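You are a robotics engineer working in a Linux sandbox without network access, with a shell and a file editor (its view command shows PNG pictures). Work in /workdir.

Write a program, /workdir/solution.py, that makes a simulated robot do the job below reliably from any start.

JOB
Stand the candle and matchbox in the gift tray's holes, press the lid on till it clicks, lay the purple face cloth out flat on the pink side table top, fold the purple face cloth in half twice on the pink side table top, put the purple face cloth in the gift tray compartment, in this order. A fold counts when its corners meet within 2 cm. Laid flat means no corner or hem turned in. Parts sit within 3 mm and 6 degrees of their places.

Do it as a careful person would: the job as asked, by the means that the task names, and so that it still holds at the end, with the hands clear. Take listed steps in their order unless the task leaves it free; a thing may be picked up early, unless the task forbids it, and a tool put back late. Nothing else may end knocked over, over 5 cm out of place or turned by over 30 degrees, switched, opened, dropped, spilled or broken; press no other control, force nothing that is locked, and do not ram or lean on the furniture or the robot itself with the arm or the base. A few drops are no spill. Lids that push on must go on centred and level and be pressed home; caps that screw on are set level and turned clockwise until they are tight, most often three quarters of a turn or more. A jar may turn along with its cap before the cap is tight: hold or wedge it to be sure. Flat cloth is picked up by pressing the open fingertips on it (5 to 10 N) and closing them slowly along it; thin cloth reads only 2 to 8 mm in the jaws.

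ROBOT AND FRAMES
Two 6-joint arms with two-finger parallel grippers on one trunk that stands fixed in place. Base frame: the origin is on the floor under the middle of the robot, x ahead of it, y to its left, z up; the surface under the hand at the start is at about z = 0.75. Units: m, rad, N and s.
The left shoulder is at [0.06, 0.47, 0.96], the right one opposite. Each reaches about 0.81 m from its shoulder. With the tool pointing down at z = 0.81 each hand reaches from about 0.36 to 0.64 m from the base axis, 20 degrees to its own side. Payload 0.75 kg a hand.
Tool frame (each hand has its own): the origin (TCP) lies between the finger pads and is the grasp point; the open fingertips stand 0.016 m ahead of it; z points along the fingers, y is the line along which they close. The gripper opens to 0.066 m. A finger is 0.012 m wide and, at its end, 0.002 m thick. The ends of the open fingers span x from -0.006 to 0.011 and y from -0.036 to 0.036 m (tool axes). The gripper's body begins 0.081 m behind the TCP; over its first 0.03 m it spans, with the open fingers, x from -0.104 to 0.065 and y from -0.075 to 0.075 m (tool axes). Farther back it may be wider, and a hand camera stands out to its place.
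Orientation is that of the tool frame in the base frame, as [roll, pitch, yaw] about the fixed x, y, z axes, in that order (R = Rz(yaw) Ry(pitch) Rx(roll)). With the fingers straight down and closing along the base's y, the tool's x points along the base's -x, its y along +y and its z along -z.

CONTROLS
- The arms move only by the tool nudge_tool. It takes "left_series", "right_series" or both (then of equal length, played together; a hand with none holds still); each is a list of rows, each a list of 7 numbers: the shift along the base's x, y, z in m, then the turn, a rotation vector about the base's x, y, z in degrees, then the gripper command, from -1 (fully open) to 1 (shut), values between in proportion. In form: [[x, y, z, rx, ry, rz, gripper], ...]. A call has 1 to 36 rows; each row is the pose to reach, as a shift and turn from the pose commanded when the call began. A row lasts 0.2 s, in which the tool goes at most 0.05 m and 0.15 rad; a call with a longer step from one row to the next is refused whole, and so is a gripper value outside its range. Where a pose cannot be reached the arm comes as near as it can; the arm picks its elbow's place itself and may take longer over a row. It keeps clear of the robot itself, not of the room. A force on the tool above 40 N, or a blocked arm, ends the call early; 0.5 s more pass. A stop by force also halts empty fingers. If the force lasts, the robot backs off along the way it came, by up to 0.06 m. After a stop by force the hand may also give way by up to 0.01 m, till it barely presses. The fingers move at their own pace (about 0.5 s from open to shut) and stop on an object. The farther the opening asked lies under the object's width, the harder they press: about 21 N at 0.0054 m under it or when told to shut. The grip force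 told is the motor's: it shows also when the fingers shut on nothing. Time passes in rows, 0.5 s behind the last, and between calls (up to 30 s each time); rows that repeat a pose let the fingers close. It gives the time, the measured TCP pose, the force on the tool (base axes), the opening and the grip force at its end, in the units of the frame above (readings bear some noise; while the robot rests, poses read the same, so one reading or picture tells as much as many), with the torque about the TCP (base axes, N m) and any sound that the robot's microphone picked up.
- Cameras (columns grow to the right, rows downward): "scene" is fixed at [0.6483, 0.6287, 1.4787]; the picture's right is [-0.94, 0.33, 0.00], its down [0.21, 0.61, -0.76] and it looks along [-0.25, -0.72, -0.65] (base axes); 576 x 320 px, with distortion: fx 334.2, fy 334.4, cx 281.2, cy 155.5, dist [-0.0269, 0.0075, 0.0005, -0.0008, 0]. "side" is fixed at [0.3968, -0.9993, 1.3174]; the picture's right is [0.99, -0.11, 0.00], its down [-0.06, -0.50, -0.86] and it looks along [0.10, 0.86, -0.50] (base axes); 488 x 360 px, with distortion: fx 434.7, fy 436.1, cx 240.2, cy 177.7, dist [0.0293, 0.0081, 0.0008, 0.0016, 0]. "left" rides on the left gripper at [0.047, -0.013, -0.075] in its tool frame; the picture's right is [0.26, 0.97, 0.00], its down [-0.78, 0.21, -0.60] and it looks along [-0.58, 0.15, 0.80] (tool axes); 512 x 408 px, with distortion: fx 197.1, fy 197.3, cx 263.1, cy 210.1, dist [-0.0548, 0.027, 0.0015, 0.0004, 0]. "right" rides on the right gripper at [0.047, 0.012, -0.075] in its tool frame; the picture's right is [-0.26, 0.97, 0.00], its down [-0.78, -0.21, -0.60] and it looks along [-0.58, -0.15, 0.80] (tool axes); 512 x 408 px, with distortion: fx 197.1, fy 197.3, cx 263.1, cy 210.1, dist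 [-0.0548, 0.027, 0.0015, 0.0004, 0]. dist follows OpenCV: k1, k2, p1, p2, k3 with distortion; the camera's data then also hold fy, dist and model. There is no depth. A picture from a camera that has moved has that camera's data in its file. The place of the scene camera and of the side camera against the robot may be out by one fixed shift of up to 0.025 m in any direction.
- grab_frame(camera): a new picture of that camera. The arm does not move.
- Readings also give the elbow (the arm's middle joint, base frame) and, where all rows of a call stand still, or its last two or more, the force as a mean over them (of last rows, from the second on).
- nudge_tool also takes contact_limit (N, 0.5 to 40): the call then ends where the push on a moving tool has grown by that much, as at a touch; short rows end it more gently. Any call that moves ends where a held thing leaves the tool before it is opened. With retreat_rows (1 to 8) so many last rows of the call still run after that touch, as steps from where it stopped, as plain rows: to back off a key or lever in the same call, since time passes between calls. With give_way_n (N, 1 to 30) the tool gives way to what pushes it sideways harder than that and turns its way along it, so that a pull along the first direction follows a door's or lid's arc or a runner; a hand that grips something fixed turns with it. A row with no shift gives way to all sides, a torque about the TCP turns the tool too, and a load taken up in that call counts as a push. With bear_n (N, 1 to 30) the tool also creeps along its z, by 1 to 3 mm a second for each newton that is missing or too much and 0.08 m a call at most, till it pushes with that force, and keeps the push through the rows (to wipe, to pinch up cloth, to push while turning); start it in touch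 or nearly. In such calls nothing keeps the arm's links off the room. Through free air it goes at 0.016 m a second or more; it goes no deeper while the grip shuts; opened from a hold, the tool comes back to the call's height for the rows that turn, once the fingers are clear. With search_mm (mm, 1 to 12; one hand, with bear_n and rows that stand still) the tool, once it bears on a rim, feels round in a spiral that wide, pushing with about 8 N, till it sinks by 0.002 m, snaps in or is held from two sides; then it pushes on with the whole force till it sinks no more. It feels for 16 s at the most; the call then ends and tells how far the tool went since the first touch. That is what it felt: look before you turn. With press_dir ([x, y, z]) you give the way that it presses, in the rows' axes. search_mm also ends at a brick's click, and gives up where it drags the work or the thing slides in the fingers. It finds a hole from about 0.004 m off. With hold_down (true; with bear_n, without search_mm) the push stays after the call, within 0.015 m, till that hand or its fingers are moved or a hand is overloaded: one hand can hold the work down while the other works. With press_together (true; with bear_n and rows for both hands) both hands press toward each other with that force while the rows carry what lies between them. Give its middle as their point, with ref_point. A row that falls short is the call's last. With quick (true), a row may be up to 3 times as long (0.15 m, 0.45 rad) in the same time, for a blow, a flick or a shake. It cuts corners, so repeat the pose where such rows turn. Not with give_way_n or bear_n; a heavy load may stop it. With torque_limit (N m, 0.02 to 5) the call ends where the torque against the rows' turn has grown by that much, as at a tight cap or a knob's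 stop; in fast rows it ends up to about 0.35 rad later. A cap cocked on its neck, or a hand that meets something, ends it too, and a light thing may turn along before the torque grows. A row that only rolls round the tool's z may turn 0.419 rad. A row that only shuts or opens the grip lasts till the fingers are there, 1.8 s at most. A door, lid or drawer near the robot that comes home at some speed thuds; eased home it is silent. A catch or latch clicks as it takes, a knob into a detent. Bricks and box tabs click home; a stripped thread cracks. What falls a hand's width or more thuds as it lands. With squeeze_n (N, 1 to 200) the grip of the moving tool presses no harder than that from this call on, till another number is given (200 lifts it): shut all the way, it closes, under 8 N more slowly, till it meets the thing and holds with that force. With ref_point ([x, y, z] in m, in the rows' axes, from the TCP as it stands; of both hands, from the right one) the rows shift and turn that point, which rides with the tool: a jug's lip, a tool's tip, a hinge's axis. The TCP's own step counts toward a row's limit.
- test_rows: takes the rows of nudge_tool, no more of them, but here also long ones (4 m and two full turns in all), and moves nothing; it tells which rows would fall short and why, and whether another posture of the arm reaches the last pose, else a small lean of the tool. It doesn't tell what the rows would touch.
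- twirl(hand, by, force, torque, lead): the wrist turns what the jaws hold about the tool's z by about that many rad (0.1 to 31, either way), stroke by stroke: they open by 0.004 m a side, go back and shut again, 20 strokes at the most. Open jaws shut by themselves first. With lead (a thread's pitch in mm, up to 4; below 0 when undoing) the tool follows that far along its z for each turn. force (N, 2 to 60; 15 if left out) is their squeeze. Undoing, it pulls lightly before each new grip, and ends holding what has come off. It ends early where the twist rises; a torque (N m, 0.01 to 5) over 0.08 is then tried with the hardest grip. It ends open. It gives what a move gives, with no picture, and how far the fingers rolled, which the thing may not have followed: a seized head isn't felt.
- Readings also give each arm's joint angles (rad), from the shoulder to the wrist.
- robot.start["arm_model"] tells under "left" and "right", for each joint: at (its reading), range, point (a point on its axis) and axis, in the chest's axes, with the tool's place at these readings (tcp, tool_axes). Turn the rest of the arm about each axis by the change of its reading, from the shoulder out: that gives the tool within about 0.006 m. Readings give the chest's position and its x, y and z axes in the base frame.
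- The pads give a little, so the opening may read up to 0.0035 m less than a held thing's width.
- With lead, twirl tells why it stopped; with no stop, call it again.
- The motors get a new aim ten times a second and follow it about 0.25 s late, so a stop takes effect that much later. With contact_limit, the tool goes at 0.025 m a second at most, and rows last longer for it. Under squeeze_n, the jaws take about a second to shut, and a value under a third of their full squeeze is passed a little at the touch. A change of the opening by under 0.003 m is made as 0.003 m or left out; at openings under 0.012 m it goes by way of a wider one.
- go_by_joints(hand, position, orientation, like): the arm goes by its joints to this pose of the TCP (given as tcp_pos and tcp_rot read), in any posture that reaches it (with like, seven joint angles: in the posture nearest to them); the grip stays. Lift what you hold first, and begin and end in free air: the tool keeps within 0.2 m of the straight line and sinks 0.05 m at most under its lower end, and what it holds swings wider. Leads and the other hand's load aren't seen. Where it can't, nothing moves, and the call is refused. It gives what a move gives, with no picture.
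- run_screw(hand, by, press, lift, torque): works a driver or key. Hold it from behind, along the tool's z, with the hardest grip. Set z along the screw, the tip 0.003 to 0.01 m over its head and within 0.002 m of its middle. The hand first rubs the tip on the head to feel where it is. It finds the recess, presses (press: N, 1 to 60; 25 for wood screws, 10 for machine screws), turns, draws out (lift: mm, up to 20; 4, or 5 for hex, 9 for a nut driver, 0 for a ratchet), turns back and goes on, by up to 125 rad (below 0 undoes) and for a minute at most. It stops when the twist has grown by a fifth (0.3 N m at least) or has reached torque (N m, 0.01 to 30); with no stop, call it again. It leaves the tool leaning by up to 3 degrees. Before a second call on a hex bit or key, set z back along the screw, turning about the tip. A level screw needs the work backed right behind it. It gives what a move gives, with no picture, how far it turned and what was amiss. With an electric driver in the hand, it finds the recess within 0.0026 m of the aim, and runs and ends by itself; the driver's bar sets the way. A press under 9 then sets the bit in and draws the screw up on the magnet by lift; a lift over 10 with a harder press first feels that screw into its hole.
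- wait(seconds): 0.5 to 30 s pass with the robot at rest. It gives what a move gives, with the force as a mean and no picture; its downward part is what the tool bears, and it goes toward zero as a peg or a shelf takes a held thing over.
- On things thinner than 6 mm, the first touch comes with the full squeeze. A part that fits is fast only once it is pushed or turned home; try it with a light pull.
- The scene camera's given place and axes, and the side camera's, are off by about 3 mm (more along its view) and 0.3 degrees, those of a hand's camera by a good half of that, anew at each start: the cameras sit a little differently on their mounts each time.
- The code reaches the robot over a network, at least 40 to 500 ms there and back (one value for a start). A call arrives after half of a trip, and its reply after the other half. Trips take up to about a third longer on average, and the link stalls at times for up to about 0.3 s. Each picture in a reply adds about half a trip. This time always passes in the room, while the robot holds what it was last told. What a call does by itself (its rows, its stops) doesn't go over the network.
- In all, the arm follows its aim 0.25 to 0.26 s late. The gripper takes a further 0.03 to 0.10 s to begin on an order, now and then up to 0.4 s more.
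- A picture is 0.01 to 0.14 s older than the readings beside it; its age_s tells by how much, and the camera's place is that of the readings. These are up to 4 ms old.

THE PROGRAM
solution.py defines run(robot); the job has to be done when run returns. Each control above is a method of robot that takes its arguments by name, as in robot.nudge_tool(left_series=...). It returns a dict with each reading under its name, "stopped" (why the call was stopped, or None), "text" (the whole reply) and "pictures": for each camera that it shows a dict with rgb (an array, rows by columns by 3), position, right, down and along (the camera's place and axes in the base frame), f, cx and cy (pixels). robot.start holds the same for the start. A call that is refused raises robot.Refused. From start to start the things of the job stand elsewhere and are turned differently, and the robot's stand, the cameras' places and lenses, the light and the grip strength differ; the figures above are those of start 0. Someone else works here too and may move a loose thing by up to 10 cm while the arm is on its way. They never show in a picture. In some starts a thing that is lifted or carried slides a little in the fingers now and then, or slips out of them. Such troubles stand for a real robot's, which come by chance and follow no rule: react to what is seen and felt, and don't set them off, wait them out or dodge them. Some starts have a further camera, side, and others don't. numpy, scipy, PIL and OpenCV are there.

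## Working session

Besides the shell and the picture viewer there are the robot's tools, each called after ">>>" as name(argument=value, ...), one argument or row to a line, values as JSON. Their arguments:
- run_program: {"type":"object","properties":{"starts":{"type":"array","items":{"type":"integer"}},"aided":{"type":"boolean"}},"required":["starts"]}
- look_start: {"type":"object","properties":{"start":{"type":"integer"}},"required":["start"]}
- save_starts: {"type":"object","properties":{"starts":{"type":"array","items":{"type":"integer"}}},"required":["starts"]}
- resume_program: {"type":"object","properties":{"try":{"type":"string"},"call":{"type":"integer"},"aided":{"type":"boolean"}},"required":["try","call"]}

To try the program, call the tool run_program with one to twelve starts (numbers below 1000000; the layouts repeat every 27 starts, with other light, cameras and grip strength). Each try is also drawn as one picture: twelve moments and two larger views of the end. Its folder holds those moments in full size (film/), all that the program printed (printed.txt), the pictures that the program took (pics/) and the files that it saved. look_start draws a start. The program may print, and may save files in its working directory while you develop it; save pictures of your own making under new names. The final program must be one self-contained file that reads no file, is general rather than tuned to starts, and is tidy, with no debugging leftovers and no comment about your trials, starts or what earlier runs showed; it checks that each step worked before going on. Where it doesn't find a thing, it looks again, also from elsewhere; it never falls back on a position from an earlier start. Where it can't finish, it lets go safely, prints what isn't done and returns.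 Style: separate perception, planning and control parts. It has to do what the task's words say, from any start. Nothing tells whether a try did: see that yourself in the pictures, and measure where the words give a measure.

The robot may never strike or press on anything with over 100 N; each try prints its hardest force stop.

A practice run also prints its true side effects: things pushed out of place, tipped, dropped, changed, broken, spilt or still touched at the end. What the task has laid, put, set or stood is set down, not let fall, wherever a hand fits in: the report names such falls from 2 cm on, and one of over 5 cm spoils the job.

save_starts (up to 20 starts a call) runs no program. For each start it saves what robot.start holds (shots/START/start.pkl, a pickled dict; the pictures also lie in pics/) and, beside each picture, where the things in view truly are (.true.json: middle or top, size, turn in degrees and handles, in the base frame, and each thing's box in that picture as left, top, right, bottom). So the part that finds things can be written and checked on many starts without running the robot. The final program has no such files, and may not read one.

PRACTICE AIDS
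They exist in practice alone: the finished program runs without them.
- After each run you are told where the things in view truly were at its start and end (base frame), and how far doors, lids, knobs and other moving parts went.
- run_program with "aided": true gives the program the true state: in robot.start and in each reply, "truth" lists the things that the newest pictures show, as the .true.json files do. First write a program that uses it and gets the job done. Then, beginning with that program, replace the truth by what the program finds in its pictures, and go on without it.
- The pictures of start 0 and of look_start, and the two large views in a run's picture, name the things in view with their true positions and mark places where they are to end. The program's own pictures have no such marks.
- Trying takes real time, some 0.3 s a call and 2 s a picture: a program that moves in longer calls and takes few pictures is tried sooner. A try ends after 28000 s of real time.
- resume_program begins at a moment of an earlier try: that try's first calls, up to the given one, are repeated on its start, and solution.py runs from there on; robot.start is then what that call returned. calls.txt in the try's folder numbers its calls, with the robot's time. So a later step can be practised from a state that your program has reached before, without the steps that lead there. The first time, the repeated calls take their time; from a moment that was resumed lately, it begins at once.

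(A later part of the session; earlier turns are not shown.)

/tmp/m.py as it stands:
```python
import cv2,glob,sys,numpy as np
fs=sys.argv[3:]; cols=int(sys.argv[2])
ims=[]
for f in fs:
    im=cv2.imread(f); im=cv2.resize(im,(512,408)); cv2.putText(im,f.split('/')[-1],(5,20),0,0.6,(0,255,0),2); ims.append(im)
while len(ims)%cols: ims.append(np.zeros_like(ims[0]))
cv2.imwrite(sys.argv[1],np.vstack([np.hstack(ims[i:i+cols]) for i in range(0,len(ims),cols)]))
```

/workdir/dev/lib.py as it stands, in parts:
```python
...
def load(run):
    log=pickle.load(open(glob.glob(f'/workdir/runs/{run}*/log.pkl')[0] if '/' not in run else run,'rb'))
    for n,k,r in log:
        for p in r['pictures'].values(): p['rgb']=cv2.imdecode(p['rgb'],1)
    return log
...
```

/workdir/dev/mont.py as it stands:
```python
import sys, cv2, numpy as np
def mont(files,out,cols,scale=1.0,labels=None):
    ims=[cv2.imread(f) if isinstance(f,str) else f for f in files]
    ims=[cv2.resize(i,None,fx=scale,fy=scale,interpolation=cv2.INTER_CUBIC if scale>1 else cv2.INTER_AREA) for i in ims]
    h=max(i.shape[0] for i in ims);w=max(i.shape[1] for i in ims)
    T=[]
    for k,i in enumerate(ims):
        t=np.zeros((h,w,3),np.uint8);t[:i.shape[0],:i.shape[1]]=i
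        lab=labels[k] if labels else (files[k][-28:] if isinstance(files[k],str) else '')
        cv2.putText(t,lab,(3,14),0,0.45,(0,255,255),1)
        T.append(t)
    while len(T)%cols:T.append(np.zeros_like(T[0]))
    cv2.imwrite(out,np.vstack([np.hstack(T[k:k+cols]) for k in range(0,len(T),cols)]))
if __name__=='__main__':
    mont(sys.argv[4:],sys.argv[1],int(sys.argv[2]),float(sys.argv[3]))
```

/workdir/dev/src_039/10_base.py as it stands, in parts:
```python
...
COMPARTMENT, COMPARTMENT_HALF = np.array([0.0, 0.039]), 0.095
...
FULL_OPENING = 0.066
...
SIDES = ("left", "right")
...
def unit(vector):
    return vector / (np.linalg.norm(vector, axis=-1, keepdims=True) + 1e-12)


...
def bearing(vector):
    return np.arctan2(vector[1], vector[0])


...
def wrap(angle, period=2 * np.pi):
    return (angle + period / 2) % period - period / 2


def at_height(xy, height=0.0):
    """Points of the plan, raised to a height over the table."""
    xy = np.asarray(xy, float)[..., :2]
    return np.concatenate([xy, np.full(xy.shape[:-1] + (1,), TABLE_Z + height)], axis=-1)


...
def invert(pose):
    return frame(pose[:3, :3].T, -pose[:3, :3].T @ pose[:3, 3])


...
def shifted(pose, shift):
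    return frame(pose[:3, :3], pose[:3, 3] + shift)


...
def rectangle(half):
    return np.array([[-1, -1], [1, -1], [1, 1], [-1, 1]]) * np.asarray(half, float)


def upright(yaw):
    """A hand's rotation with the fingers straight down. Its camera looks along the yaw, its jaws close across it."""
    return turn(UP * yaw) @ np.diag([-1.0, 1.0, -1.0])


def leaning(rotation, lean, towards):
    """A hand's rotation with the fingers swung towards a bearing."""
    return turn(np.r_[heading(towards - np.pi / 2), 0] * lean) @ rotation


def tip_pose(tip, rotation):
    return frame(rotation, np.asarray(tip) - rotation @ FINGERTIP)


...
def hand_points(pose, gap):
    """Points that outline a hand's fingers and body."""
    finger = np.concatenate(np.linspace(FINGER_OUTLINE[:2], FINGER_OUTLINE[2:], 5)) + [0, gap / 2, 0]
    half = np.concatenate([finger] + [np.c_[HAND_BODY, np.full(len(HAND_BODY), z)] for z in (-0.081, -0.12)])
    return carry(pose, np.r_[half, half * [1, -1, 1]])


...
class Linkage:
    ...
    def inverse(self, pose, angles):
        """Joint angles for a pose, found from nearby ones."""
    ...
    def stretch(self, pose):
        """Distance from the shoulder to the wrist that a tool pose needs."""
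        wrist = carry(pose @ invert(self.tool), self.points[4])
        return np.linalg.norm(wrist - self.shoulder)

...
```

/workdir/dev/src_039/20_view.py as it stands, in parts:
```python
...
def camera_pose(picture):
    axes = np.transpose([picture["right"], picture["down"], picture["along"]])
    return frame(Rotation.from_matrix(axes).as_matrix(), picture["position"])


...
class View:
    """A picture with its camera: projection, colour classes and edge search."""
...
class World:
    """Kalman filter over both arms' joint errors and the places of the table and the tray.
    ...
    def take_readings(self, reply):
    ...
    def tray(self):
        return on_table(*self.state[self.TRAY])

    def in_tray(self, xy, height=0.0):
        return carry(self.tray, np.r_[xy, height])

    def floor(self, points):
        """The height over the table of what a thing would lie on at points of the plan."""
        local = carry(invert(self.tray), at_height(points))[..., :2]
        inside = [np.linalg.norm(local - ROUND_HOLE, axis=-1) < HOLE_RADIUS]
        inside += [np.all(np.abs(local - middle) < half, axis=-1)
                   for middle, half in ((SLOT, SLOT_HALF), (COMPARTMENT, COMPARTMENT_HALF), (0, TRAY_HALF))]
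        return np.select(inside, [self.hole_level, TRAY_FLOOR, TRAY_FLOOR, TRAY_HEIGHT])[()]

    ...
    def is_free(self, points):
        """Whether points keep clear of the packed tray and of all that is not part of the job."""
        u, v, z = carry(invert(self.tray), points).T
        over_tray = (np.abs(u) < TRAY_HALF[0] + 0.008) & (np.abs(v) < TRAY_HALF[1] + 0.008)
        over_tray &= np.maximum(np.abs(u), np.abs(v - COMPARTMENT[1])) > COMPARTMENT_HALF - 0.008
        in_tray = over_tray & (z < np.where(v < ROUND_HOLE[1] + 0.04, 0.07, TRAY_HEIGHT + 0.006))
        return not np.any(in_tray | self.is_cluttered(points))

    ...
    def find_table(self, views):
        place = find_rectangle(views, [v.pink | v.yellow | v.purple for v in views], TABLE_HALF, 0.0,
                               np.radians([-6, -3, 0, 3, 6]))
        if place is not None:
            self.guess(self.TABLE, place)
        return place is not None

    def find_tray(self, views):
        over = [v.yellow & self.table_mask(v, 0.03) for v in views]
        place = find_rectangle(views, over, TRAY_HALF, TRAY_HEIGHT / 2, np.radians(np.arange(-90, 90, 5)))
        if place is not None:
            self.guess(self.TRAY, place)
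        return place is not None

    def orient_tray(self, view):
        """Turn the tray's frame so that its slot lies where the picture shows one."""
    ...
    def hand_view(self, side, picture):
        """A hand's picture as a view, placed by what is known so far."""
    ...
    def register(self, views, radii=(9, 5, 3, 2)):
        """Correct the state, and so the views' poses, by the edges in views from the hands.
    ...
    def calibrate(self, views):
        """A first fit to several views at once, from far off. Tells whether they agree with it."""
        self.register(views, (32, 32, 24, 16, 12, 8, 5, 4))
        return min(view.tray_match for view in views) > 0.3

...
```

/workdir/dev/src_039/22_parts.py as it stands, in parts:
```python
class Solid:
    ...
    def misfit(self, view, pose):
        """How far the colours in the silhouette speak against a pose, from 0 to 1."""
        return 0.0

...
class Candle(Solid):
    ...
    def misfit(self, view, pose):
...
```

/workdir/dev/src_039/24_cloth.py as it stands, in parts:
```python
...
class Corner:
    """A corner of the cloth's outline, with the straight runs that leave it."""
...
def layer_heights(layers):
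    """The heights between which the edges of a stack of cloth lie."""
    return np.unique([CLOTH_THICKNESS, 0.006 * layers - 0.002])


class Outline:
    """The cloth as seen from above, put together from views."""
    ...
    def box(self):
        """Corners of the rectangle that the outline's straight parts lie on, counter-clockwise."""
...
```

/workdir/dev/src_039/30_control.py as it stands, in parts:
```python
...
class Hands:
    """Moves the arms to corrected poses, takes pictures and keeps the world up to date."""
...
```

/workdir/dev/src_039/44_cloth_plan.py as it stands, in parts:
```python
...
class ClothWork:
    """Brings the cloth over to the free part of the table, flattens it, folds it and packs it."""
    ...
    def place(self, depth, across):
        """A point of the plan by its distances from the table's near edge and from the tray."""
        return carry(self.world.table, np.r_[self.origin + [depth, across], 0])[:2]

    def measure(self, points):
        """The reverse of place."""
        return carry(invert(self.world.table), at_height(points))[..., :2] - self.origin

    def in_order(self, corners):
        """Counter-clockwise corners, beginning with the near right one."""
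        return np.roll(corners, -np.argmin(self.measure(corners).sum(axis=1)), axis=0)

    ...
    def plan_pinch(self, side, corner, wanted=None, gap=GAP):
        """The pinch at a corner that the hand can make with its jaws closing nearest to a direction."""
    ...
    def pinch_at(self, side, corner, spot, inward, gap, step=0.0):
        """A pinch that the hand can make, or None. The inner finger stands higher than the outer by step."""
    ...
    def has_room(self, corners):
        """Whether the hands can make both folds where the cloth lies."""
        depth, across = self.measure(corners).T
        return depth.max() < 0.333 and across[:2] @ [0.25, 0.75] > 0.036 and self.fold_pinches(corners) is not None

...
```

```bash
cd /workdir; cat dev/fake.py; sed -n 75,241p dev/src/10_base.py; cat dev/src/24_cloth.py | sed -n 1,100p; cat runs/039_start145/pics/002_left.json
```

```text
"""A kinematic stand-in, to catch exceptions offline: exec after lib.py."""
exec(open('/workdir/dev/xlib.py').read()); exec(open('/workdir/dev/ylib.py').read())
import pickle as _pk
_TRUTH={}
note=print
def truth(word): return next((t for n,t in _TRUTH.items() if word in n and 'compartment' not in n),None)
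keep=snap=lambda *a:None
class Fake:
    class Refused(Exception): pass
    def __init__(s,w,log,width=0.004): s.w,s.start,s.n,s.width=w,log[0][2],0,width; s.r=dict(s.start); s.short=[]; s._sync()
    def _sync(s):
        for h in SIDES:
            s.r[h+'_tcp_pos']=s.w.reading[h][:3,3]; s.r[h+'_tcp_rot']=Rotation.from_matrix(s.w.reading[h][:3,:3]).as_euler('xyz'); q=np.zeros(7); q[s.w.linkage[h].real]=s.w.angles[h]; s.r[h+'_joint angles']=q
    def nudge_tool(s,**kw):
        s.n+=1; s._sync(); s.r=dict(s.r,stopped=None,text='')
        for h in SIDES:
            if h+'_series' in kw:
                rows=np.array(kw[h+'_series']); assert 1<=len(rows)<=36
                d=np.diff(np.r_[np.zeros((1,7)),rows],axis=0); assert np.linalg.norm(d[:,:3],axis=1).max()<=0.05
                L=s.w.linkage[h]; q=s.w.angles[h]
                for r in rows:
                    P=twisted(s.w.reading[h],np.r_[r[:3],np.radians(r[3:6])]); q=L.inverse(P,q); e=np.linalg.norm(twist_between(L.forward(q)[0],P))
                    if e>0.012: s.short.append((s.n,h,round(e,3)))
                s.r[h+'_tcp_pos']=P[:3,3]; s.r[h+'_tcp_rot']=Rotation.from_matrix(P[:3,:3]).as_euler('xyz'); Q=np.zeros(7); Q[L.real]=q; s.r[h+'_joint angles']=Q
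                s.r[h+'_width']=max((1-rows[-1,6])/2*0.066,s.width)
        return s.r
    def go_by_joints(s,hand,position,orientation,like):
        s.n+=1; s._sync(); s.r=dict(s.r,stopped=None,text=''); s.r[hand+'_tcp_pos']=position; s.r[hand+'_tcp_rot']=orientation; s.r[hand+'_joint angles']=like
        return s.r
    def grab_frame(s,camera):
        s.n+=1; p=dict(s.start['pictures'][camera])
        if camera in SIDES:
            P=s.w.reading[camera]@s.w.told_mount[camera]; p.update(right=P[:3,0],down=P[:3,1],along=P[:3,2],position=P[:3,3])
        return dict(s.r,pictures={camera:p})
def faked(run):
    log=load(run); rp=Replay(log); _TRUTH.update(rp.truth)
    for _,_,r in log[:12]:
        for t in r.get('truth',[]) or []: _TRUTH[t['name']]=t
    w,hands=startup(rp); hands.robot=Fake(w,log); w.register=lambda *a,**k:None
    return w,hands

def wrap(angle, period=2 * np.pi):
    return (angle + period / 2) % period - period / 2


def at_height(xy, height=0.0):
    """Points of the plan, raised to a height over the table."""
    xy = np.asarray(xy, float)[..., :2]
    return np.concatenate([xy, np.full(xy.shape[:-1] + (1,), TABLE_Z + height)], axis=-1)


def turn(rotvec):
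    return cv2.Rodrigues(np.asarray(rotvec, float))[0]


def rotvec_of(matrix):
    return Rotation.from_matrix(matrix[:3, :3]).as_rotvec()


def frame(rotation=np.eye(3), origin=(0, 0, 0)):
    pose = np.eye(4)
    pose[:3, :3], pose[:3, 3] = rotation, origin
    return pose


def invert(pose):
    return frame(pose[:3, :3].T, -pose[:3, :3].T @ pose[:3, 3])


def carry(pose, points):
    return np.asarray(points) @ pose[:3, :3].T + pose[:3, 3]


def shifted(pose, shift):
    return frame(pose[:3, :3], pose[:3, 3] + shift)


def twisted(pose, twist):
    """The pose shifted by twist[:3] and turned about its own origin by twist[3:]."""
    return frame(turn(twist[3:]) @ pose[:3, :3], pose[:3, 3] + twist[:3])


def twist_between(start, end):
    return np.r_[end[:3, 3] - start[:3, 3], rotvec_of(end[:3, :3] @ start[:3, :3].T)]


def on_table(x, y, yaw):
    return frame(turn(UP * yaw), (x, y, TABLE_Z))


def rectangle(half):
    return np.array([[-1, -1], [1, -1], [1, 1], [-1, 1]]) * np.asarray(half, float)


def upright(yaw):
    """A hand's rotation with the fingers straight down. Its camera looks along the yaw, its jaws close across it."""
    return turn(UP * yaw) @ np.diag([-1.0, 1.0, -1.0])


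def leaning(rotation, lean, towards):
    """A hand's rotation with the fingers swung towards a bearing."""
    return turn(np.r_[heading(towards - np.pi / 2), 0] * lean) @ rotation


def tip_pose(tip, rotation):
    return frame(rotation, np.asarray(tip) - rotation @ FINGERTIP)


def hand_pose(tip, yaw, lean=0.0, towards=None):
    return tip_pose(tip, leaning(upright(yaw), lean, yaw if towards is None else towards))


def tilt_of(pose):
    return np.arccos(np.clip(pose[2, 2], -1, 1))


def stands(pose):
    return tilt_of(pose) < 0.22


def upside_down(pose):
    return pose @ np.diag([1.0, -1.0, -1.0, 1.0])


def backed(pose, distance):
    """A hand's pose drawn back along its fingers."""
    return shifted(pose, -distance * pose[:3, 2])


def yaw_of(pose):
    return bearing([pose[1, 1], -pose[0, 1]])


def lean_of(pose):
    """How far a hand's fingers are swung towards where its camera looks."""
    return np.arctan2(-pose[2, 0], -pose[2, 2])


def closing_along(line, lean):
    """A hand's rotation with its jaws closing along a line, and its fingers swung about that from the steepest way."""
    down = unit(line * line[2] - UP)
    return turn(-line * lean) @ np.c_[np.cross(line, down), line, down]


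def hand_points(pose, gap):
    """Points that outline a hand's fingers and body."""
    finger = np.concatenate(np.linspace(FINGER_OUTLINE[:2], FINGER_OUTLINE[2:], 5)) + [0, gap / 2, 0]
    half = np.concatenate([finger] + [np.c_[HAND_BODY, np.full(len(HAND_BODY), z)] for z in (-0.081, -0.12)])
    return carry(pose, np.r_[half, half * [1, -1, 1]])


def distance_between(poses, gap=0.0):
    """The room that is left between the two hands."""
    left, right = (hand_points(poses[side], gap) for side in SIDES)
    return np.linalg.norm(left[:, None] - right, axis=2).min()


def room_over(points, tops):
    """The least distance between points and things that reach from the table up to their tops."""
    offsets = points[:, None] - tops
    return np.linalg.norm(np.maximum(offsets, [-np.inf, -np.inf, 0]), axis=2).min()


class Linkage:
    """Kinematics of one arm."""

    def __init__(self, model, chest):
        self.real = np.any(model["axis"], axis=1)
        self.zero = np.array(model["at"])[self.real]
        self.limits = np.array(model["range"])[self.real]
        self.axes = unit(np.array(model["axis"])[self.real]) @ chest[:3, :3].T
        self.points = carry(chest, np.array(model["point"])[self.real])
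        axes = Rotation.from_matrix(np.transpose(model["tool_axes"])).as_matrix()
        self.tool = chest @ frame(axes, model["tcp"])
        self.shoulder = self.points[1]

    def forward(self, angles):
        """Tool pose, its Jacobian and the joints' places."""
        pose, axes, points = np.eye(4), [], []
        for axis, point, angle in zip(self.axes, self.points, angles - self.zero):
            axes.append(pose[:3, :3] @ axis)
            points.append(carry(pose, point))
            rotation = turn(axis * angle)
            pose = pose @ frame(rotation, point - rotation @ point)
        pose, axes, points = pose @ self.tool, np.array(axes), np.array(points)
        return pose, np.r_[np.cross(axes, pose[:3, 3] - points).T, axes.T], points

    def inverse(self, pose, angles):
        """Joint angles for a pose, found from nearby ones."""
        for _ in range(25):
            now, jacobian, _ = self.forward(angles)
            error = twist_between(now, pose)
            if np.linalg.norm(error) < 2e-4:
                break
            step = np.linalg.solve(jacobian.T @ jacobian + 2e-4 * np.eye(6), jacobian.T @ error)
            angles = np.clip(angles + step / max(1, np.abs(step).max() / 0.5), *self.limits.T)
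        return angles

    def stretch(self, pose):
        """Distance from the shoulder to the wrist that a tool pose needs."""
        wrist = carry(pose @ invert(self.tool), self.points[4])
        return np.linalg.norm(wrist - self.shoulder)

    def azimuth(self, point):
        return bearing(np.asarray(point)[:2] - self.shoulder[:2])


def cloth_points(view, world):
    """Points all over the cloth, as far as a view shows it, at the height of a heap."""
    for blob in blobs(shrunk(view.purple & view.table & ~view.hidden, 1), 250):
        points = view.ground(np.argwhere(blob)[:, ::-1], 0.01)
        cells = np.unique(np.round(points[~world.is_cluttered(points), :2] / 0.008), axis=0)
        if len(cells) > 60:
            return at_height(0.008 * cells, 0.025)
    return np.zeros((0, 3))


@dataclass
class Corner:
    """A corner of the cloth's outline, with the straight runs that leave it."""

    point: np.ndarray
    runs: np.ndarray
    doubt: float

    @property
    def inward(self):
        return unit(unit(self.runs).sum(axis=0))


def layer_heights(layers):
    """The heights between which the edges of a stack of cloth lie."""
    return np.unique([CLOTH_THICKNESS, 0.006 * layers - 0.002])


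class Outline:
    """The cloth as seen from above, put together from views."""

    CELL = 0.001

    def __init__(self, views, near, heights=(CLOTH_THICKNESS,), reach=0.33):
        self.origin = np.asarray(near)[:2] - reach
        span = np.arange(0, 2 * reach, self.CELL)
        grid = self.origin + np.stack(np.meshgrid(span, span), axis=-1)
        cover, self.light = np.full((2,) + grid.shape[:2], 2.0)
        for view, height in product(views, heights):
            uv = view.project(at_height(grid, height))
            seen = sample(view.hidden | shrunk(view.dark & ~view.purple & view.table, 2), uv, outside=1) == 0
            cover = np.where(seen, np.minimum(cover, sample(view.purple, uv)), cover)
            self.light = np.where(seen, sample(view.colour[2], uv), self.light)
        found = blobs(grown(shrunk((cover > 0.5) & (cover < 2), 1), 1), 400)
        self.area, self.corners, self.whole = 0.0, [], False
        self.points, self.cut = np.zeros((0, 2)), np.zeros(0, bool)
        if not found:
            return
        contour = max(cv2.findContours(np.uint8(found[0]), cv2.RETR_EXTERNAL, cv2.CHAIN_APPROX_NONE)[0], key=len)
        self.area = cv2.contourArea(contour) * self.CELL ** 2
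        ring = np.r_[contour[:, 0], contour[:1, 0]].astype(float)
        way = np.r_[0, np.cumsum(np.linalg.norm(np.diff(ring, axis=0), axis=1))]
        ring = np.transpose([np.interp(np.arange(0, way[-1]), way, values) for values in ring.T])
        self.cut = sample(grown(cover == 2, 4), ring, outside=1) > 0
        self.whole = self.cut.mean() < 0.02
        self.points = self.origin + self.CELL * gaussian_filter1d(ring, 1.0, axis=0, mode="wrap")
        self.middle = self.origin + self.CELL * np.argwhere(found[0]).mean(axis=0)[::-1]
        self.corners = sorted(self._find_corners(), key=lambda corner: corner.doubt)

    def corner_near(self, point, within):
        near = [corner for corner in self.corners if np.linalg.norm(corner.point - point) < within]
        return min(near, key=lambda corner: np.linalg.norm(corner.point - point), default=None)

    def edge_points(self, spacing=30):
        """Evenly spaced points of the outline, as blunt corners."""
        for index in range(0, len(self.points), spacing):
            along = self.points[(index + 15) % len(self.points)] - self.points[index - 15]
            inward = -left_of(along)
            if not self.cut[index] and np.linalg.norm(along) > 0.025:
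                yield Corner(self.points[index], 0.01 * (inward + np.outer([1, -1], unit(along))), None)

    def edge_shift(self, ends, way):
        """How far along a way the outline's edge now lies from the line between two points."""
        along = (self.points - ends[0]) @ (ends[1] - ends[0]) / np.sum((ends[1] - ends[0]) ** 2)
        across = (self.points - ends[0] - np.outer(along, ends[1] - ends[0])) @ way
        close = (np.abs(along - 0.5) < 0.42) & (np.abs(across) < 0.03) & ~self.cut
        return np.median(across[close]) if close.sum() > 20 else 0.0

    def curl(self, corner, way, inward):
        """How far inward a corner lies from the line of the edge that runs up to it along a way."""
        back, inside = (corner - self.points) @ way, (self.points - corner) @ inward
        close = (back > 0.04) & (back < 0.09) & (np.abs(inside) < 0.035) & ~self.cut
        bands = np.round(back[close] / 0.005)
        rim = [(0.005 * band, inside[close][bands == band].min()) for band in np.unique(bands)]
        return np.clip(-np.polyfit(*np.transpose(rim), 1)[1], -0.003, 0.02) if len(rim) > 4 else 0.0

    def box(self):
        """Corners of the rectangle that the outline's straight parts lie on, counter-clockwise."""
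        corners = cv2.boxPoints(cv2.minAreaRect(np.float32(self.points))).astype(float)
        corners = corners[np.argsort(np.arctan2(*(corners - corners.mean(axis=0)).T[::-1]))]
        for _ in range(2):
            lines = []
            for a, b in zip(corners, np.roll(corners, -1, axis=0)):
                along, across = (self.points - a) @ (b - a) / np.sum((b - a) ** 2), (self.points - a) @ left_of(b - a)
                close = (np.abs(along - 0.5) < 0.42) & (across < 0.03)
                slope, offset = np.polyfit(along[close], across[close], 1) if close.sum() > 20 else (0, 0)
                lines.append((a + offset * left_of(b - a), b - a + slope * left_of(b - a)))
            corners = np.array([crossing(*lines[k - 1], *lines[k]) for k in range(4)])
        return corners

{"position": [0.3166, 0.0323, 1.0519], "right": [0.6931, 0.7199, -0.0378], "down": [0.5117, -0.4543, 0.7292], "along": [0.5078, -0.5247, -0.6832], "f": 197.1, "cx": 263.1, "cy": 210.1, "fy": 197.3, "dist": [-0.0548, 0.027, 0.0015, 0.0004, 0], "model": "radial", "age_s": 0.037}
```

```bash
cd /workdir; cat > dev/rebuild.py <<'E'
exec(open('/workdir/dev/lib.py').read())
import os
def pic(f):
    j=json.load(open(f[:-4]+'.json')); j['rgb']=cv2.imread(f)[...,::-1].copy(); return j
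def rebuild(n):
    start=pickle.load(open(f'/workdir/shots/{n}/start.pkl','rb'))
    w=World(start); P=start['pictures']
    fs=sorted(glob.glob(f'/workdir/runs/039_start{n}/pics/*.png'),key=lambda f:int(f.split('/')[-1].split('_')[0]))
    fs=[f for f in fs if not f.split('/')[-1].startswith('000') and 'scene' not in f]
    def hv(f,gap=0.066):
        side='left' if 'left' in f.split('/')[-1] else 'right'; p=pic(f)
        reading=camera_pose(p)@invert(w.told_mount[side]); L=w.linkage[side]
        q=L.inverse(reading,w.angles[side]); q=L.inverse(reading,q)
        r=dict(start)
        for h in SIDES:
            Q=np.zeros(7); Q[w.linkage[h].real]=q if h==side else w.angles[h]; r[h+'_joint angles']=Q
            R=reading if h==side else w.reading[h]; r[h+'_tcp_pos']=R[:3,3]; r[h+'_tcp_rot']=Rotation.from_matrix(R[:3,:3]).as_euler('xyz'); r[h+'_width']=gap
        w.take_readings(r); return w.hand_view(side,p)
    first=[w.hand_view(s,P[s]) for s in SIDES]; views=[View(P['scene'])]+first
    assert w.find_table(views) and w.find_tray(views)
    second=[hv(f) for f in fs[:2]]; w.calibrate(first+second)
    for v in second: w.register([v])
    w.orient_tray(second[1])
    class R: pass
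    R.start=start
    return w,Hands(R,w),fs[2:],hv
E
cat > /tmp/t1.py <<'E'
exec(open('/workdir/dev/rebuild.py').read())
np.set_printoptions(precision=3)
w,h,fs,hv=rebuild(145); print(w.state[30:]); cw=ClothWork(h); print(cw.place(0,0))
for f in fs:
    n=int(f.split('/')[-1].split('_')[0])
    if 'left' not in f or pic(f)['position'][2]<1.05: continue
    v=hv(f); w.register([v])
    if n in (234,259,319,345,369,428,477,536,579,682): prev=[v]
    elif n-2 in (234,259,319,345,369,428,477,536,579,682): prev.append(v)
    elif n-4 in (428,579): prev.append(v)
    else: continue
    o=Outline(prev,cw.place(0.17,0.2),layer_heights(1))
    c=cw.in_order(o.box()); sides=np.linalg.norm(c-np.roll(c,1,0),axis=1)
    print(n,'whole',o.whole,'%.3f'%o.cut.mean(),sides,'mis %.4f'%o.misfit(c),cw.measure(c).T.ravel(),'room',cw.has_room(c),[cw.plan_pinch(s,Corner(a,np.array([d-a,b-a]),0.0),b-a) is not None for s,(a,b,d) in (("right",c[[0,1,3]]),("left",c[[3,2,0]]))])
E
python3 /tmp/t1.py
```

```text
[ 0.479 -0.069 -0.011  0.358 -0.185 -0.014]
[ 0.219 -0.042]
234 whole False 0.044 [0.276 0.275 0.277 0.275] mis 0.0176 [0.062 0.337 0.328 0.053 0.044 0.057 0.333 0.32 ] room False [True, True]
236 whole True 0.000 [0.276 0.274 0.275 0.274] mis 0.0067 [0.063 0.336 0.326 0.053 0.044 0.058 0.333 0.32 ] room False [True, True]
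259 whole False 0.058 [0.278 0.278 0.277 0.271] mis 0.0216 [0.059 0.338 0.337 0.066 0.071 0.072 0.348 0.348] room False [True, True]
261 whole True 0.000 [0.278 0.275 0.275 0.274] mis 0.0061 [0.062 0.336 0.336 0.063 0.07  0.073 0.348 0.348] room False [True, True]
319 whole False 0.050 [0.276 0.27  0.276 0.275] mis 0.0181 [0.056 0.326 0.337 0.061 0.059 0.057 0.333 0.335] room False [True, True]
321 whole True 0.000 [0.277 0.267 0.273 0.275] mis 0.0065 [0.058 0.325 0.335 0.06  0.058 0.061 0.333 0.335] room False [True, True]
345 whole False 0.048 [0.277 0.273 0.277 0.274] mis 0.0176 [0.058 0.332 0.341 0.067 0.071 0.065 0.342 0.347] room False [True, True]
347 whole True 0.000 [0.277 0.271 0.276 0.275] mis 0.0063 [0.059 0.33  0.34  0.065 0.07  0.066 0.342 0.347] room False [True, True]
369 whole True 0.016 [0.277 0.27  0.276 0.277] mis 0.0056 [0.061 0.331 0.35  0.074 0.056 0.041 0.316 0.332] room False [True, True]
428 whole False 0.077 [0.271 0.274 0.276 0.277] mis 0.0139 [0.066 0.34  0.332 0.055 0.041 0.042 0.317 0.312] room False [True, True]
430 whole False 0.029 [0.273 0.274 0.275 0.277] mis 0.0109 [0.066 0.34  0.332 0.055 0.039 0.042 0.317 0.312] room False [True, True]
432 whole True 0.000 [0.273 0.273 0.273 0.275] mis 0.0044 [0.066 0.339 0.33  0.055 0.038 0.044 0.317 0.311] room False [True, True]
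477 whole False 0.054 [0.274 0.272 0.277 0.273] mis 0.0123 [0.092 0.363 0.34  0.068 0.031 0.048 0.324 0.303] room False [True, True]
479 whole True 0.007 [0.278 0.272 0.276 0.272] mis 0.0060 [0.093 0.363 0.34  0.068 0.026 0.049 0.324 0.303] room False [True, True]
536 whole False 0.040 [0.275 0.271 0.277 0.275] mis 0.0145 [0.057 0.328 0.338 0.062 0.05  0.047 0.324 0.325] room False [True, True]
538 whole True 0.000 [0.275 0.27  0.275 0.274] mis 0.0081 [0.057 0.327 0.336 0.062 0.05  0.049 0.324 0.325] room False [True, True]
579 whole False 0.085 [0.277 0.27  0.276 0.277] mis 0.0154 [0.061 0.331 0.334 0.057 0.04  0.039 0.315 0.317] room False [True, True]
581 whole False 0.041 [0.278 0.27  0.277 0.277] mis 0.0155 [0.061 0.331 0.333 0.057 0.039 0.039 0.315 0.317] room False [True, True]
583 whole True 0.000 [0.278 0.27  0.275 0.276] mis 0.0068 [0.061 0.331 0.333 0.056 0.038 0.04  0.315 0.317] room True [True, True]
682 whole False 0.069 [0.275 0.265 0.276 0.278] mis 0.0130 [0.071 0.336 0.336 0.058 0.041 0.05  0.325 0.316] room False [True, True]
684 whole True 0.017 [0.279 0.265 0.276 0.278] mis 0.0074 [0.071 0.336 0.335 0.058 0.038 0.05  0.325 0.316] room False [True, True]
```

```bash
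cd /workdir; cat > /tmp/t2.py <<'E'
exec(open('/workdir/dev/rebuild.py').read())
np.set_printoptions(precision=3)
w,h,fs,hv=rebuild(150); print(w.state[30:]); cw=ClothWork(h); print(cw.place(0,0), w.in_tray(COMPARTMENT), cw.measure(w.in_tray(COMPARTMENT)[:2]), w.linkage['right'].shoulder)
ax=w.tray[:2,:2]
for depth in np.arange(0.1,0.26,0.02):
  out=[]
  for ac in (0.118,0.11,0.1):
    mid=cw.place(depth,ac); c=cw.in_order(mid+rectangle([0.0685,0.0685])@ax.T)
    way=unit(c[2]+c[3]-c[0]-c[1])
    out.append(cw.pinch_at("right",None,c[:2].mean(0)+cw.DEPTH*way,way,FULL_OPENING,0.013) is not None)
  print('%.2f'%depth,mid,out)
E
python3 /tmp/t2.py; python3 - <<'E'
import json,glob
for n in list(range(40))+[145,149,150]:
    T={}
    for f in glob.glob(f'/workdir/shots/{n}/pics/*.true.json'):
        j=json.load(open(f)); j=j if isinstance(j,list) else j.get('things',j)
        for t in j: T[t['name']]=t
    if n==0: print({k:{a:b for a,b in v.items() if a!='box'} for k,v in T.items()})
    g=lambda w:next((t for k,t in T.items() if w in k and 'compartment' not in k),None)
    s=''
    for w in ('table','tray','matchbox','lid'):
        t=g(w); s+=' %s %s %s'%(w,(t.get('centre') or t.get('top'))[:2],t.get('yaw')) if t else ' -'
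    print(n,s)
E
```

```text
[ 0.527 -0.061  0.026  0.411 -0.181  0.023]
[ 0.266 -0.043] [ 0.41  -0.142  0.75 ] [ 0.141 -0.102] [ 0.06 -0.47  0.96]
0.10 [0.364 0.059] [False, False, False]
0.12 [0.384 0.06 ] [False, False, False]
0.14 [0.404 0.06 ] [False, False, False]
0.16 [0.424 0.061] [False, False, False]
0.18 [0.444 0.061] [False, False, False]
0.20 [0.464 0.062] [False, False, False]
0.22 [0.484 0.062] [False, False, False]
0.24 [0.503 0.063] [False, False, False]
{'lavender tin candle': {'name': 'lavender tin candle', 'centre': [0.584, -0.228, 0.776], 'size': [0.056, 0.056, 0.052], 'yaw': -41.0, 'tilt': 0, 'foot_top_z': [0.75, 0.802]}, 'teal matchbox': {'name': 'teal matchbox', 'centre': [0.33, -0.478, 0.768], 'size': [0.053, 0.015, 0.037], 'yaw': 66.0, 'tilt': 0, 'foot_top_z': [0.75, 0.787]}, 'gold tin lid': {'name': 'gold tin lid', 'centre': [0.432, -0.414, 0.758], 'size': [0.058, 0.058, 0.016], 'yaw': -152.0, 'tilt': 0, 'foot_top_z': [0.75, 0.766]}, 'purple face cloth': {'name': 'purple face cloth', 'centre': [0.615, -0.498, 0.77], 'corners': [[0.712, -0.435, 0.754], [0.569, -0.402, 0.765], [0.598, -0.641, 0.753], [0.68, -0.601, 0.77]], 'top_z': 0.807, 'own_corners': [[0.635, -0.425, 0.756], [0.559, -0.487, 0.753], [0.598, -0.641, 0.753], [0.712, -0.435, 0.754]], 'lies_open': 0.36}, 'pink side table top': {'name': 'pink side table top', 'top': [0.533, -0.058, 0.75], 'size': [1.21, 0.51], 'yaw': -90.0}, 'gift tray compartment': {'name': 'gift tray compartment', 'top': [0.412, -0.141, 0.755], 'size': [0.19, 0.19], 'yaw': -90.0}, 'wooden gift tray': {'name': 'wooden gift tray', 'centre': [0.412, -0.18, 0.762], 'size': [0.282, 0.204, 0.024], 'yaw': -90.0, 'tilt': 0, 'foot_top_z': [0.75, 0.774]}, 'toy frog': {'name': 'toy frog', 'centre': [0.702, 0.053, 0.814], 'size':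 [0.052, 0.048, 0.068], 'yaw': -104.0, 'tilt': 0, 'foot_top_z': [0.78, 0.848]}}
0  table [0.533, -0.058] -90.0 tray [0.412, -0.18] -90.0 matchbox [0.33, -0.478] 66.0 lid [0.432, -0.414] -152.0
1  table [0.533, -0.058] -90.0 - matchbox [0.445, -0.405] -145.0 lid [0.367, -0.4] 74.0
2  table [0.533, -0.058] -90.0 tray [0.412, -0.18] -90.0 matchbox [0.417, -0.405] 165.0 lid [0.588, -0.258] 160.0
3  table [0.533, -0.058] -90.0 tray [0.412, -0.18] -90.0 matchbox [0.446, -0.404] 56.0 lid [0.616, -0.286] 146.0
4  table [0.533, -0.058] -90.0 tray [0.412, -0.18] -90.0 matchbox [0.366, -0.434] -150.0 lid [0.599, -0.24] -166.0
5  table [0.533, -0.058] -90.0 tray [0.412, -0.18] -90.0 matchbox [0.462, -0.452] -38.0 lid [0.596, -0.263] -99.0
6  table [0.533, -0.058] -90.0 tray [0.412, -0.18] -90.0 matchbox [0.393, -0.534] -17.0 lid [0.614, -0.313] -158.0
7  table [0.533, -0.058] -90.0 - matchbox [0.449, -0.411] -36.0 lid [0.591, -0.218] 179.0
8  table [0.483, -0.058] -90.0 tray [0.362, -0.18] -90.0 matchbox [0.302, -0.418] 175.0 lid [0.561, -0.233] -83.0
9  table [0.533, -0.058] -90.0 tray [0.412, -0.18] -90.0 matchbox [0.58, -0.246] -173.0 lid [0.628, -0.32] -125.0
10  table [0.483, -0.058] -90.0 - matchbox [0.33, -0.413] -153.0 lid [0.536, -0.3] 99.0
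11  table [0.483, -0.058] -90.0 tray [0.362, -0.18] -90.0 matchbox [0.317, -0.469] -46.0 lid [0.604, -0.251] -112.0
12  table [0.533, -0.058] -90.0 - matchbox [0.347, -0.428] -59.0 lid [0.588, -0.286] -105.0
13  table [0.533, -0.058] -90.0 tray [0.412, -0.18] -90.0 matchbox [0.432, -0.459] -12.0 lid [0.618, -0.264] -89.0
14  table [0.533, -0.058] -90.0 tray [0.412, -0.18] -90.0 matchbox [0.323, -0.38] 130.0 lid [0.637, -0.201] 77.0
15  table [0.533, -0.058] -90.0 tray [0.412, -0.18] -90.0 matchbox [0.371, -0.4] -13.0 lid [0.603, -0.279] -44.0
16  table [0.533, -0.058] -90.0 - matchbox [0.34, -0.372] 28.0 lid [0.61, -0.277] -91.0
17  table [0.483, -0.058] -90.0 - matchbox [0.355, -0.398] -119.0 lid [0.586, -0.123] -67.0
18  table [0.533, -0.058] -90.0 - matchbox [0.627, -0.298] 114.0 lid [0.604, -0.207] 0.0
19  table [0.533, -0.058] -90.0 - matchbox [0.342, -0.371] 27.0 lid [0.43, -0.407] 90.0
20  table [0.483, -0.058] -90.0 - matchbox [0.388, -0.494] -29.0 lid [0.527, -0.295] -174.0
21  table [0.533, -0.058] -90.0 tray [0.412, -0.18] -90.0 matchbox [0.421, -0.473] -77.0 lid [0.574, -0.276] 77.0
22  table [0.533, -0.058] -90.0 tray [0.412, -0.18] -90.0 matchbox [0.619, -0.243] 100.0 lid [0.396, -0.371] -178.0
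23  table [0.533, -0.058] -90.0 - matchbox [0.372, -0.411] 11.0 lid [0.41, -0.492] 53.0
24  table [0.533, -0.058] -90.0 tray [0.412, -0.18] -90.0 matchbox [0.351, -0.375] -17.0 lid [0.609, -0.164] 172.0
25  table [0.533, -0.058] -90.0 tray [0.412, -0.18] -90.0 matchbox [0.394, -0.396] -158.0 lid [0.629, -0.289] 66.0
26  table [0.533, -0.058] -90.0 tray [0.412, -0.18] -90.0 matchbox [0.357, -0.4] 142.0 lid [0.587, -0.227] -135.0
27  table [0.533, -0.058] -90.0 tray [0.412, -0.18] -90.0 matchbox [0.33, -0.478] 66.0 lid [0.432, -0.414] -152.0
28  table [0.533, -0.058] -90.0 - matchbox [0.445, -0.405] -145.0 lid [0.367, -0.4] 74.0
29  table [0.533, -0.058] -90.0 - matchbox [0.417, -0.405] 165.0 lid [0.588, -0.258] 160.0
30  table [0.533, -0.058] -90.0 tray [0.412, -0.18] -90.0 matchbox [0.446, -0.404] 56.0 lid [0.616, -0.286] 146.0
31  table [0.533, -0.058] -90.0 tray [0.412, -0.18] -90.0 matchbox [0.365, -0.434] -150.0 lid [0.599, -0.24] -167.0
32  table [0.533, -0.058] -90.0 tray [0.412, -0.18] -90.0 matchbox [0.462, -0.452] -38.0 lid [0.596, -0.263] -99.0
33  table [0.533, -0.058] -90.0 tray [0.412, -0.18] -90.0 matchbox [0.393, -0.534] -17.0 lid [0.614, -0.313] -158.0
34  table [0.533, -0.058] -90.0 - matchbox [0.449, -0.411] -36.0 lid [0.591, -0.218] 179.0
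35  table [0.483, -0.058] -90.0 tray [0.362, -0.18] -90.0 matchbox [0.302, -0.418] 175.0 lid [0.561, -0.233] -83.0
36  table [0.533, -0.058] -90.0 tray [0.412, -0.18] -90.0 matchbox [0.58, -0.246] -173.0 lid [0.628, -0.32] -125.0
37  table [0.483, -0.058] -90.0 - matchbox [0.33, -0.413] -153.0 lid [0.536, -0.3] 99.0
38  table [0.483, -0.058] -90.0 tray [0.362, -0.18] -90.0 matchbox [0.317, -0.469] -46.0 lid [0.604, -0.251] -112.0
39  table [0.533, -0.058] -90.0 - matchbox [0.347, -0.428] -59.0 lid [0.588, -0.286] -105.0
145  table [0.483, -0.058] -90.0 - matchbox [0.33, -0.413] -153.0 lid [0.536, -0.3] 99.0
149  table [0.533, -0.058] -90.0 tray [0.412, -0.18] -90.0 matchbox [0.323, -0.38] 130.0 lid [0.637, -0.201] 77.0
150  table [0.533, -0.058] -90.0 tray [0.412, -0.18] -90.0 matchbox [0.371, -0.4] -13.0 lid [0.603, -0.279] -44.0
```

View /workdir/runs/039_start150/film.png

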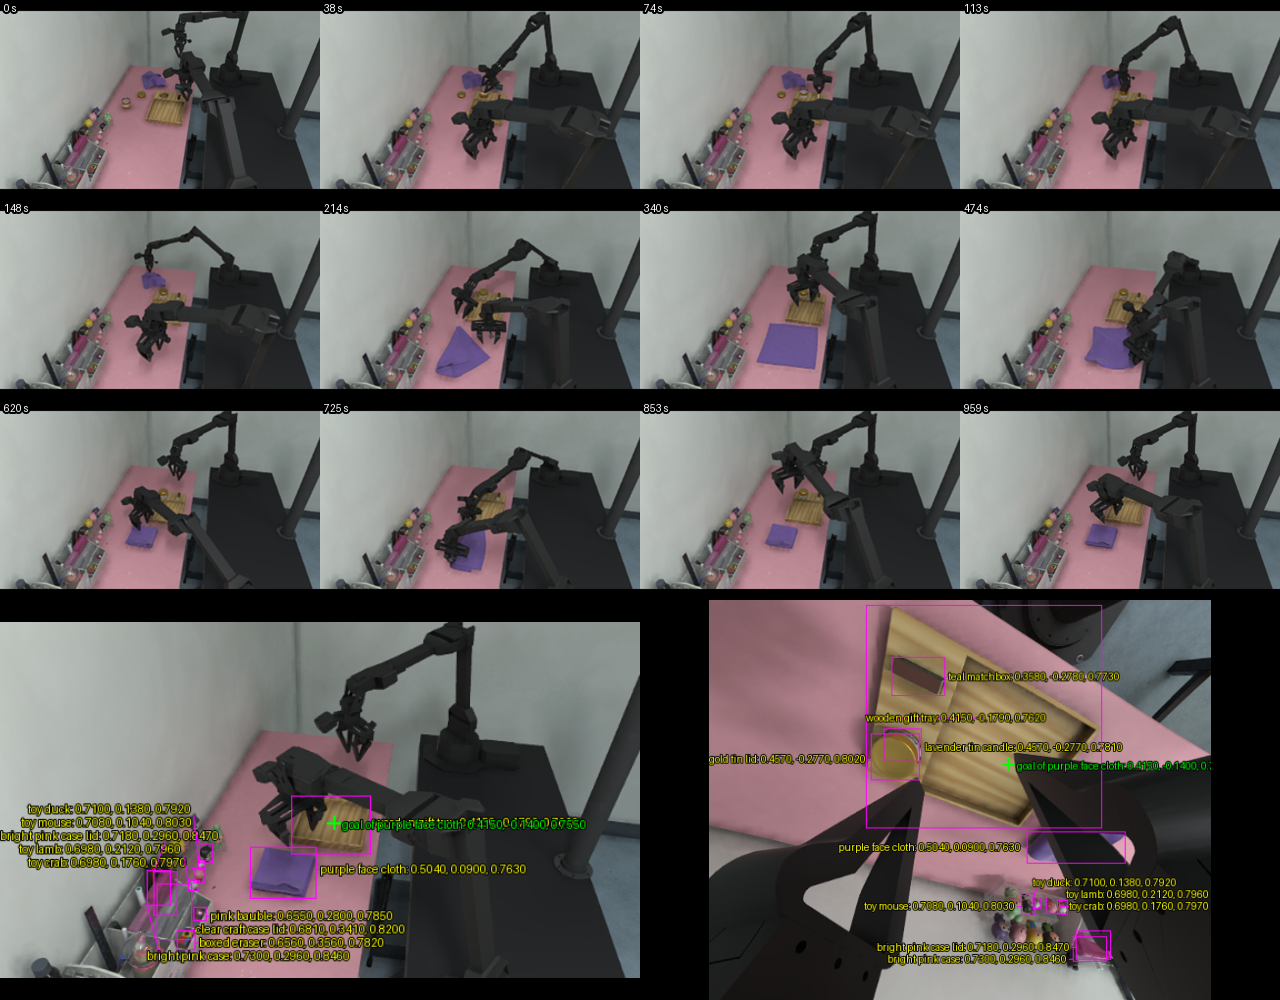

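```bash
cd /workdir; cat > /tmp/t2.py <<'E'
exec(open('/workdir/dev/rebuild.py').read())
np.set_printoptions(precision=3)
w,h,fs,hv=rebuild(150); cw=ClothWork(h)
def why(mid,gap=FULL_OPENING,step=0.013):
    ax=w.tray[:2,:2]; c=cw.in_order(mid+rectangle([0.0685,0.0685])@ax.T)
    inward=unit(c[2]+c[3]-c[0]-c[1]); spot=c[:2].mean(0)+cw.DEPTH*inward; side='right'
    middle = spot - inward * gap / 2
    azimuth = w.linkage[side].azimuth(middle)
    yaw = azimuth + wrap(bearing(inward) + np.pi / 2 - azimuth, np.pi)
    floors = {w.floor(spot - way * inward) for way in np.arange(-0.006, gap + 0.006, 0.003)}
    s=''
    for lean in np.arange(0,0.95,0.08):
        rotation = leaning(leaning(upright(yaw), lean, yaw), np.arcsin(step / gap), bearing(inward))
        pose = tip_pose(at_height(middle, w.floor(spot) + 0.003 + step / 2), rotation)
        shut = shifted(pose, np.r_[spot - middle, 0.02])
        s+=' %.2f:%.3f%s'%(lean,w.linkage[side].stretch(shut),'' if w.is_free(np.r_[hand_points(pose, gap), hand_points(shut, 0)]) else 'X')
    print(mid,floors,s)
for d in (0.1,0.14,0.18,0.23): why(cw.place(d,0.118))
E
python3 /tmp/t2.py
```

```text
[0.363 0.077] {np.float64(0.0)}  0.00:0.565X 0.08:0.555X 0.16:0.546X 0.24:0.538X 0.32:0.531X 0.40:0.524X 0.48:0.518X 0.56:0.513X 0.64:0.510X 0.72:0.507X 0.80:0.506X 0.88:0.505X
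[0.403 0.078] {np.float64(0.0)}  0.00:0.588X 0.08:0.578X 0.16:0.568X 0.24:0.559X 0.32:0.551X 0.40:0.543X 0.48:0.536X 0.56:0.531X 0.64:0.526X 0.72:0.522X 0.80:0.520X 0.88:0.519X
[0.443 0.079] {np.float64(0.0)}  0.00:0.614X 0.08:0.603X 0.16:0.592X 0.24:0.582X 0.32:0.573X 0.40:0.564X 0.48:0.557X 0.56:0.550X 0.64:0.545X 0.72:0.540X 0.80:0.537X 0.88:0.535X
[0.493 0.081] {np.float64(0.0)}  0.00:0.647X 0.08:0.636X 0.16:0.624X 0.24:0.613X 0.32:0.603X 0.40:0.594X 0.48:0.585X 0.56:0.578X 0.64:0.571X 0.72:0.566X 0.80:0.561X 0.88:0.558X
```

```bash
cd /workdir; grep -n go_by runs/039_start150/calls.txt | tr '\n' ';'; echo; sed -n 490,520p runs/039_start150/calls.txt | tr '\n' ';'; cat > /tmp/t3.py <<'E'
exec(open('/workdir/dev/rebuild.py').read())
np.set_printoptions(precision=3)
w,h,fs,hv=rebuild(150); print(w.linkage['left'].limits)
for f in fs[-26:]:
    p=pic(f); side='left' if 'left' in f else 'right'; R=camera_pose(p)@invert(w.told_mount[side]); print(f.split('/')[-1],R[:3,3],'z',R[:3,2],'y',R[:3,1])
E
python3 /tmp/t3.py;  P=runs/039_start150/pics; python3 /tmp/m.py /tmp/a150.png 4 $(ls $P/*left.png | sort -V | tail -22 | head -8); for n in 143 144 146 147 148 151 152 153 154; do echo $n $(grep go_by runs/039_start$n/calls.txt | awk '{print $1}' | tr '\n' ' '); done
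```

```text
376:376 626.1 s go_by_joints;384:384 638.5 s go_by_joints;505:505 857.5 s go_by_joints;
490 829.8 s nudge_tool;491 830.7 s nudge_tool;492 832.7 s nudge_tool;493 834.2 s nudge_tool;494 835.2 s nudge_tool;495 836.8 s nudge_tool;496 839.1 s nudge_tool;497 839.4 s grab_frame;498 842.3 s nudge_tool;499 844.3 s nudge_tool;500 845.8 s nudge_tool;501 849.2 s nudge_tool;502 850.7 s nudge_tool;503 853.3 s nudge_tool;504 853.6 s grab_frame;505 857.5 s go_by_joints;506 859.2 s nudge_tool;507 859.5 s grab_frame;508 861.2 s nudge_tool;509 861.4 s grab_frame;510 863.1 s nudge_tool;511 863.4 s grab_frame;512 865.7 s nudge_tool;513 869.1 s nudge_tool;514 870.3 s nudge_tool;515 871.9 s nudge_tool;516 874.2 s nudge_tool;517 875.8 s nudge_tool;518 877.0 s nudge_tool;519 877.2 s grab_frame;520 878.9 s nudge_tool;[[-3.054  3.054]
 [-1.815  1.222]
 [ 0.035  3.107]
 [-3.054  3.054]
 [-1.833  2.199]
 [-3.054  3.054]]
531_left.png [0.486 0.164 1.088] z [ 0.132  0.022 -0.991] y [0.578 0.81  0.095]
533_left.png [0.492 0.068 1.016] z [ 0.263 -0.179 -0.948] y [0.685 0.727 0.053]
535_left.png [0.501 0.024 0.867] z [ 0.403  0.095 -0.91 ] y [0.053 0.991 0.127]
542_left.png [0.505 0.221 0.823] z [ 0.36  -0.061 -0.931] y [ 0.09   0.996 -0.03 ]
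550_left.png [0.504 0.224 1.086] z [ 0.088  0.004 -0.996] y [0.479 0.877 0.046]
558_left.png [0.452 0.104 1.087] z [ 0.175 -0.111 -0.978] y [0.686 0.726 0.04 ]
561_left.png [0.49  0.183 0.811] z [ 0.855 -0.414 -0.312] y [0.441 0.897 0.02 ]
563_left.png [0.506 0.202 0.806] z [ 0.606 -0.723 -0.332] y [0.767 0.642 0.002]
565_left.png [0.53  0.216 0.802] z [ 0.261 -0.901 -0.347] y [ 0.96   0.281 -0.009]
574_left.png [0.422 0.099 0.917] z [ 0.047 -0.153 -0.987] y [ 0.737  0.672 -0.069]
576_left.png [0.448 0.109 0.954] z [ 0.075 -0.165 -0.983] y [ 0.713  0.699 -0.063]
578_left.png [0.447 0.113 0.988] z [ 0.064 -0.16  -0.985] y [ 0.713  0.698 -0.068]
585_left.png [0.44  0.106 0.971] z [ 0.011 -0.115 -0.993] y [ 0.724  0.686 -0.072]
587_left.png [0.439 0.11  0.995] z [ 0.019 -0.122 -0.992] y [ 0.724  0.686 -0.071]
595_left.png [0.435 0.104 0.987] z [-0.008 -0.103 -0.995] y [ 0.732  0.677 -0.076]
597_left.png [0.435 0.108 1.008] z [ 0.008 -0.111 -0.994] y [ 0.733  0.677 -0.069]
604_left.png [0.436 0.104 0.988] z [-0.012 -0.095 -0.995] y [ 0.733  0.676 -0.073]
606_left.png [0.433 0.109 1.005] z [-0.009 -0.099 -0.995] y [ 0.732  0.678 -0.074]
613_left.png [0.434 0.101 0.986] z [-0.018 -0.091 -0.996] y [ 0.736  0.673 -0.075]
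615_left.png [0.431 0.107 1.002] z [-0.019 -0.092 -0.996] y [ 0.735  0.673 -0.076]
622_left.png [0.437 0.103 0.991] z [-0.019 -0.091 -0.996] y [ 0.733  0.676 -0.076]
624_left.png [0.435 0.108 1.007] z [-0.013 -0.094 -0.995] y [ 0.733  0.676 -0.073]
631_left.png [0.432 0.104 0.986] z [-0.022 -0.09  -0.996] y [ 0.735  0.674 -0.077]
633_left.png [0.431 0.109 1.005] z [-0.013 -0.097 -0.995] y [ 0.733  0.676 -0.075]
641_left.png [0.438 0.104 0.99 ] z [-0.015 -0.094 -0.995] y [ 0.732  0.678 -0.075]
643_left.png [0.434 0.109 1.008] z [-0.008 -0.098 -0.995] y [ 0.732  0.677 -0.073]
143 185 193
144 198 206 311 319 430 438 579 587
146 325 333
147 260 268 524 532 684 692
148 315 323 1374 1382 1503 1511 1637 1645 1773 1781
151 218 226
152 837 845 1388 1396
153 338 346
154 197 205 325 333 453 461 567 575
```

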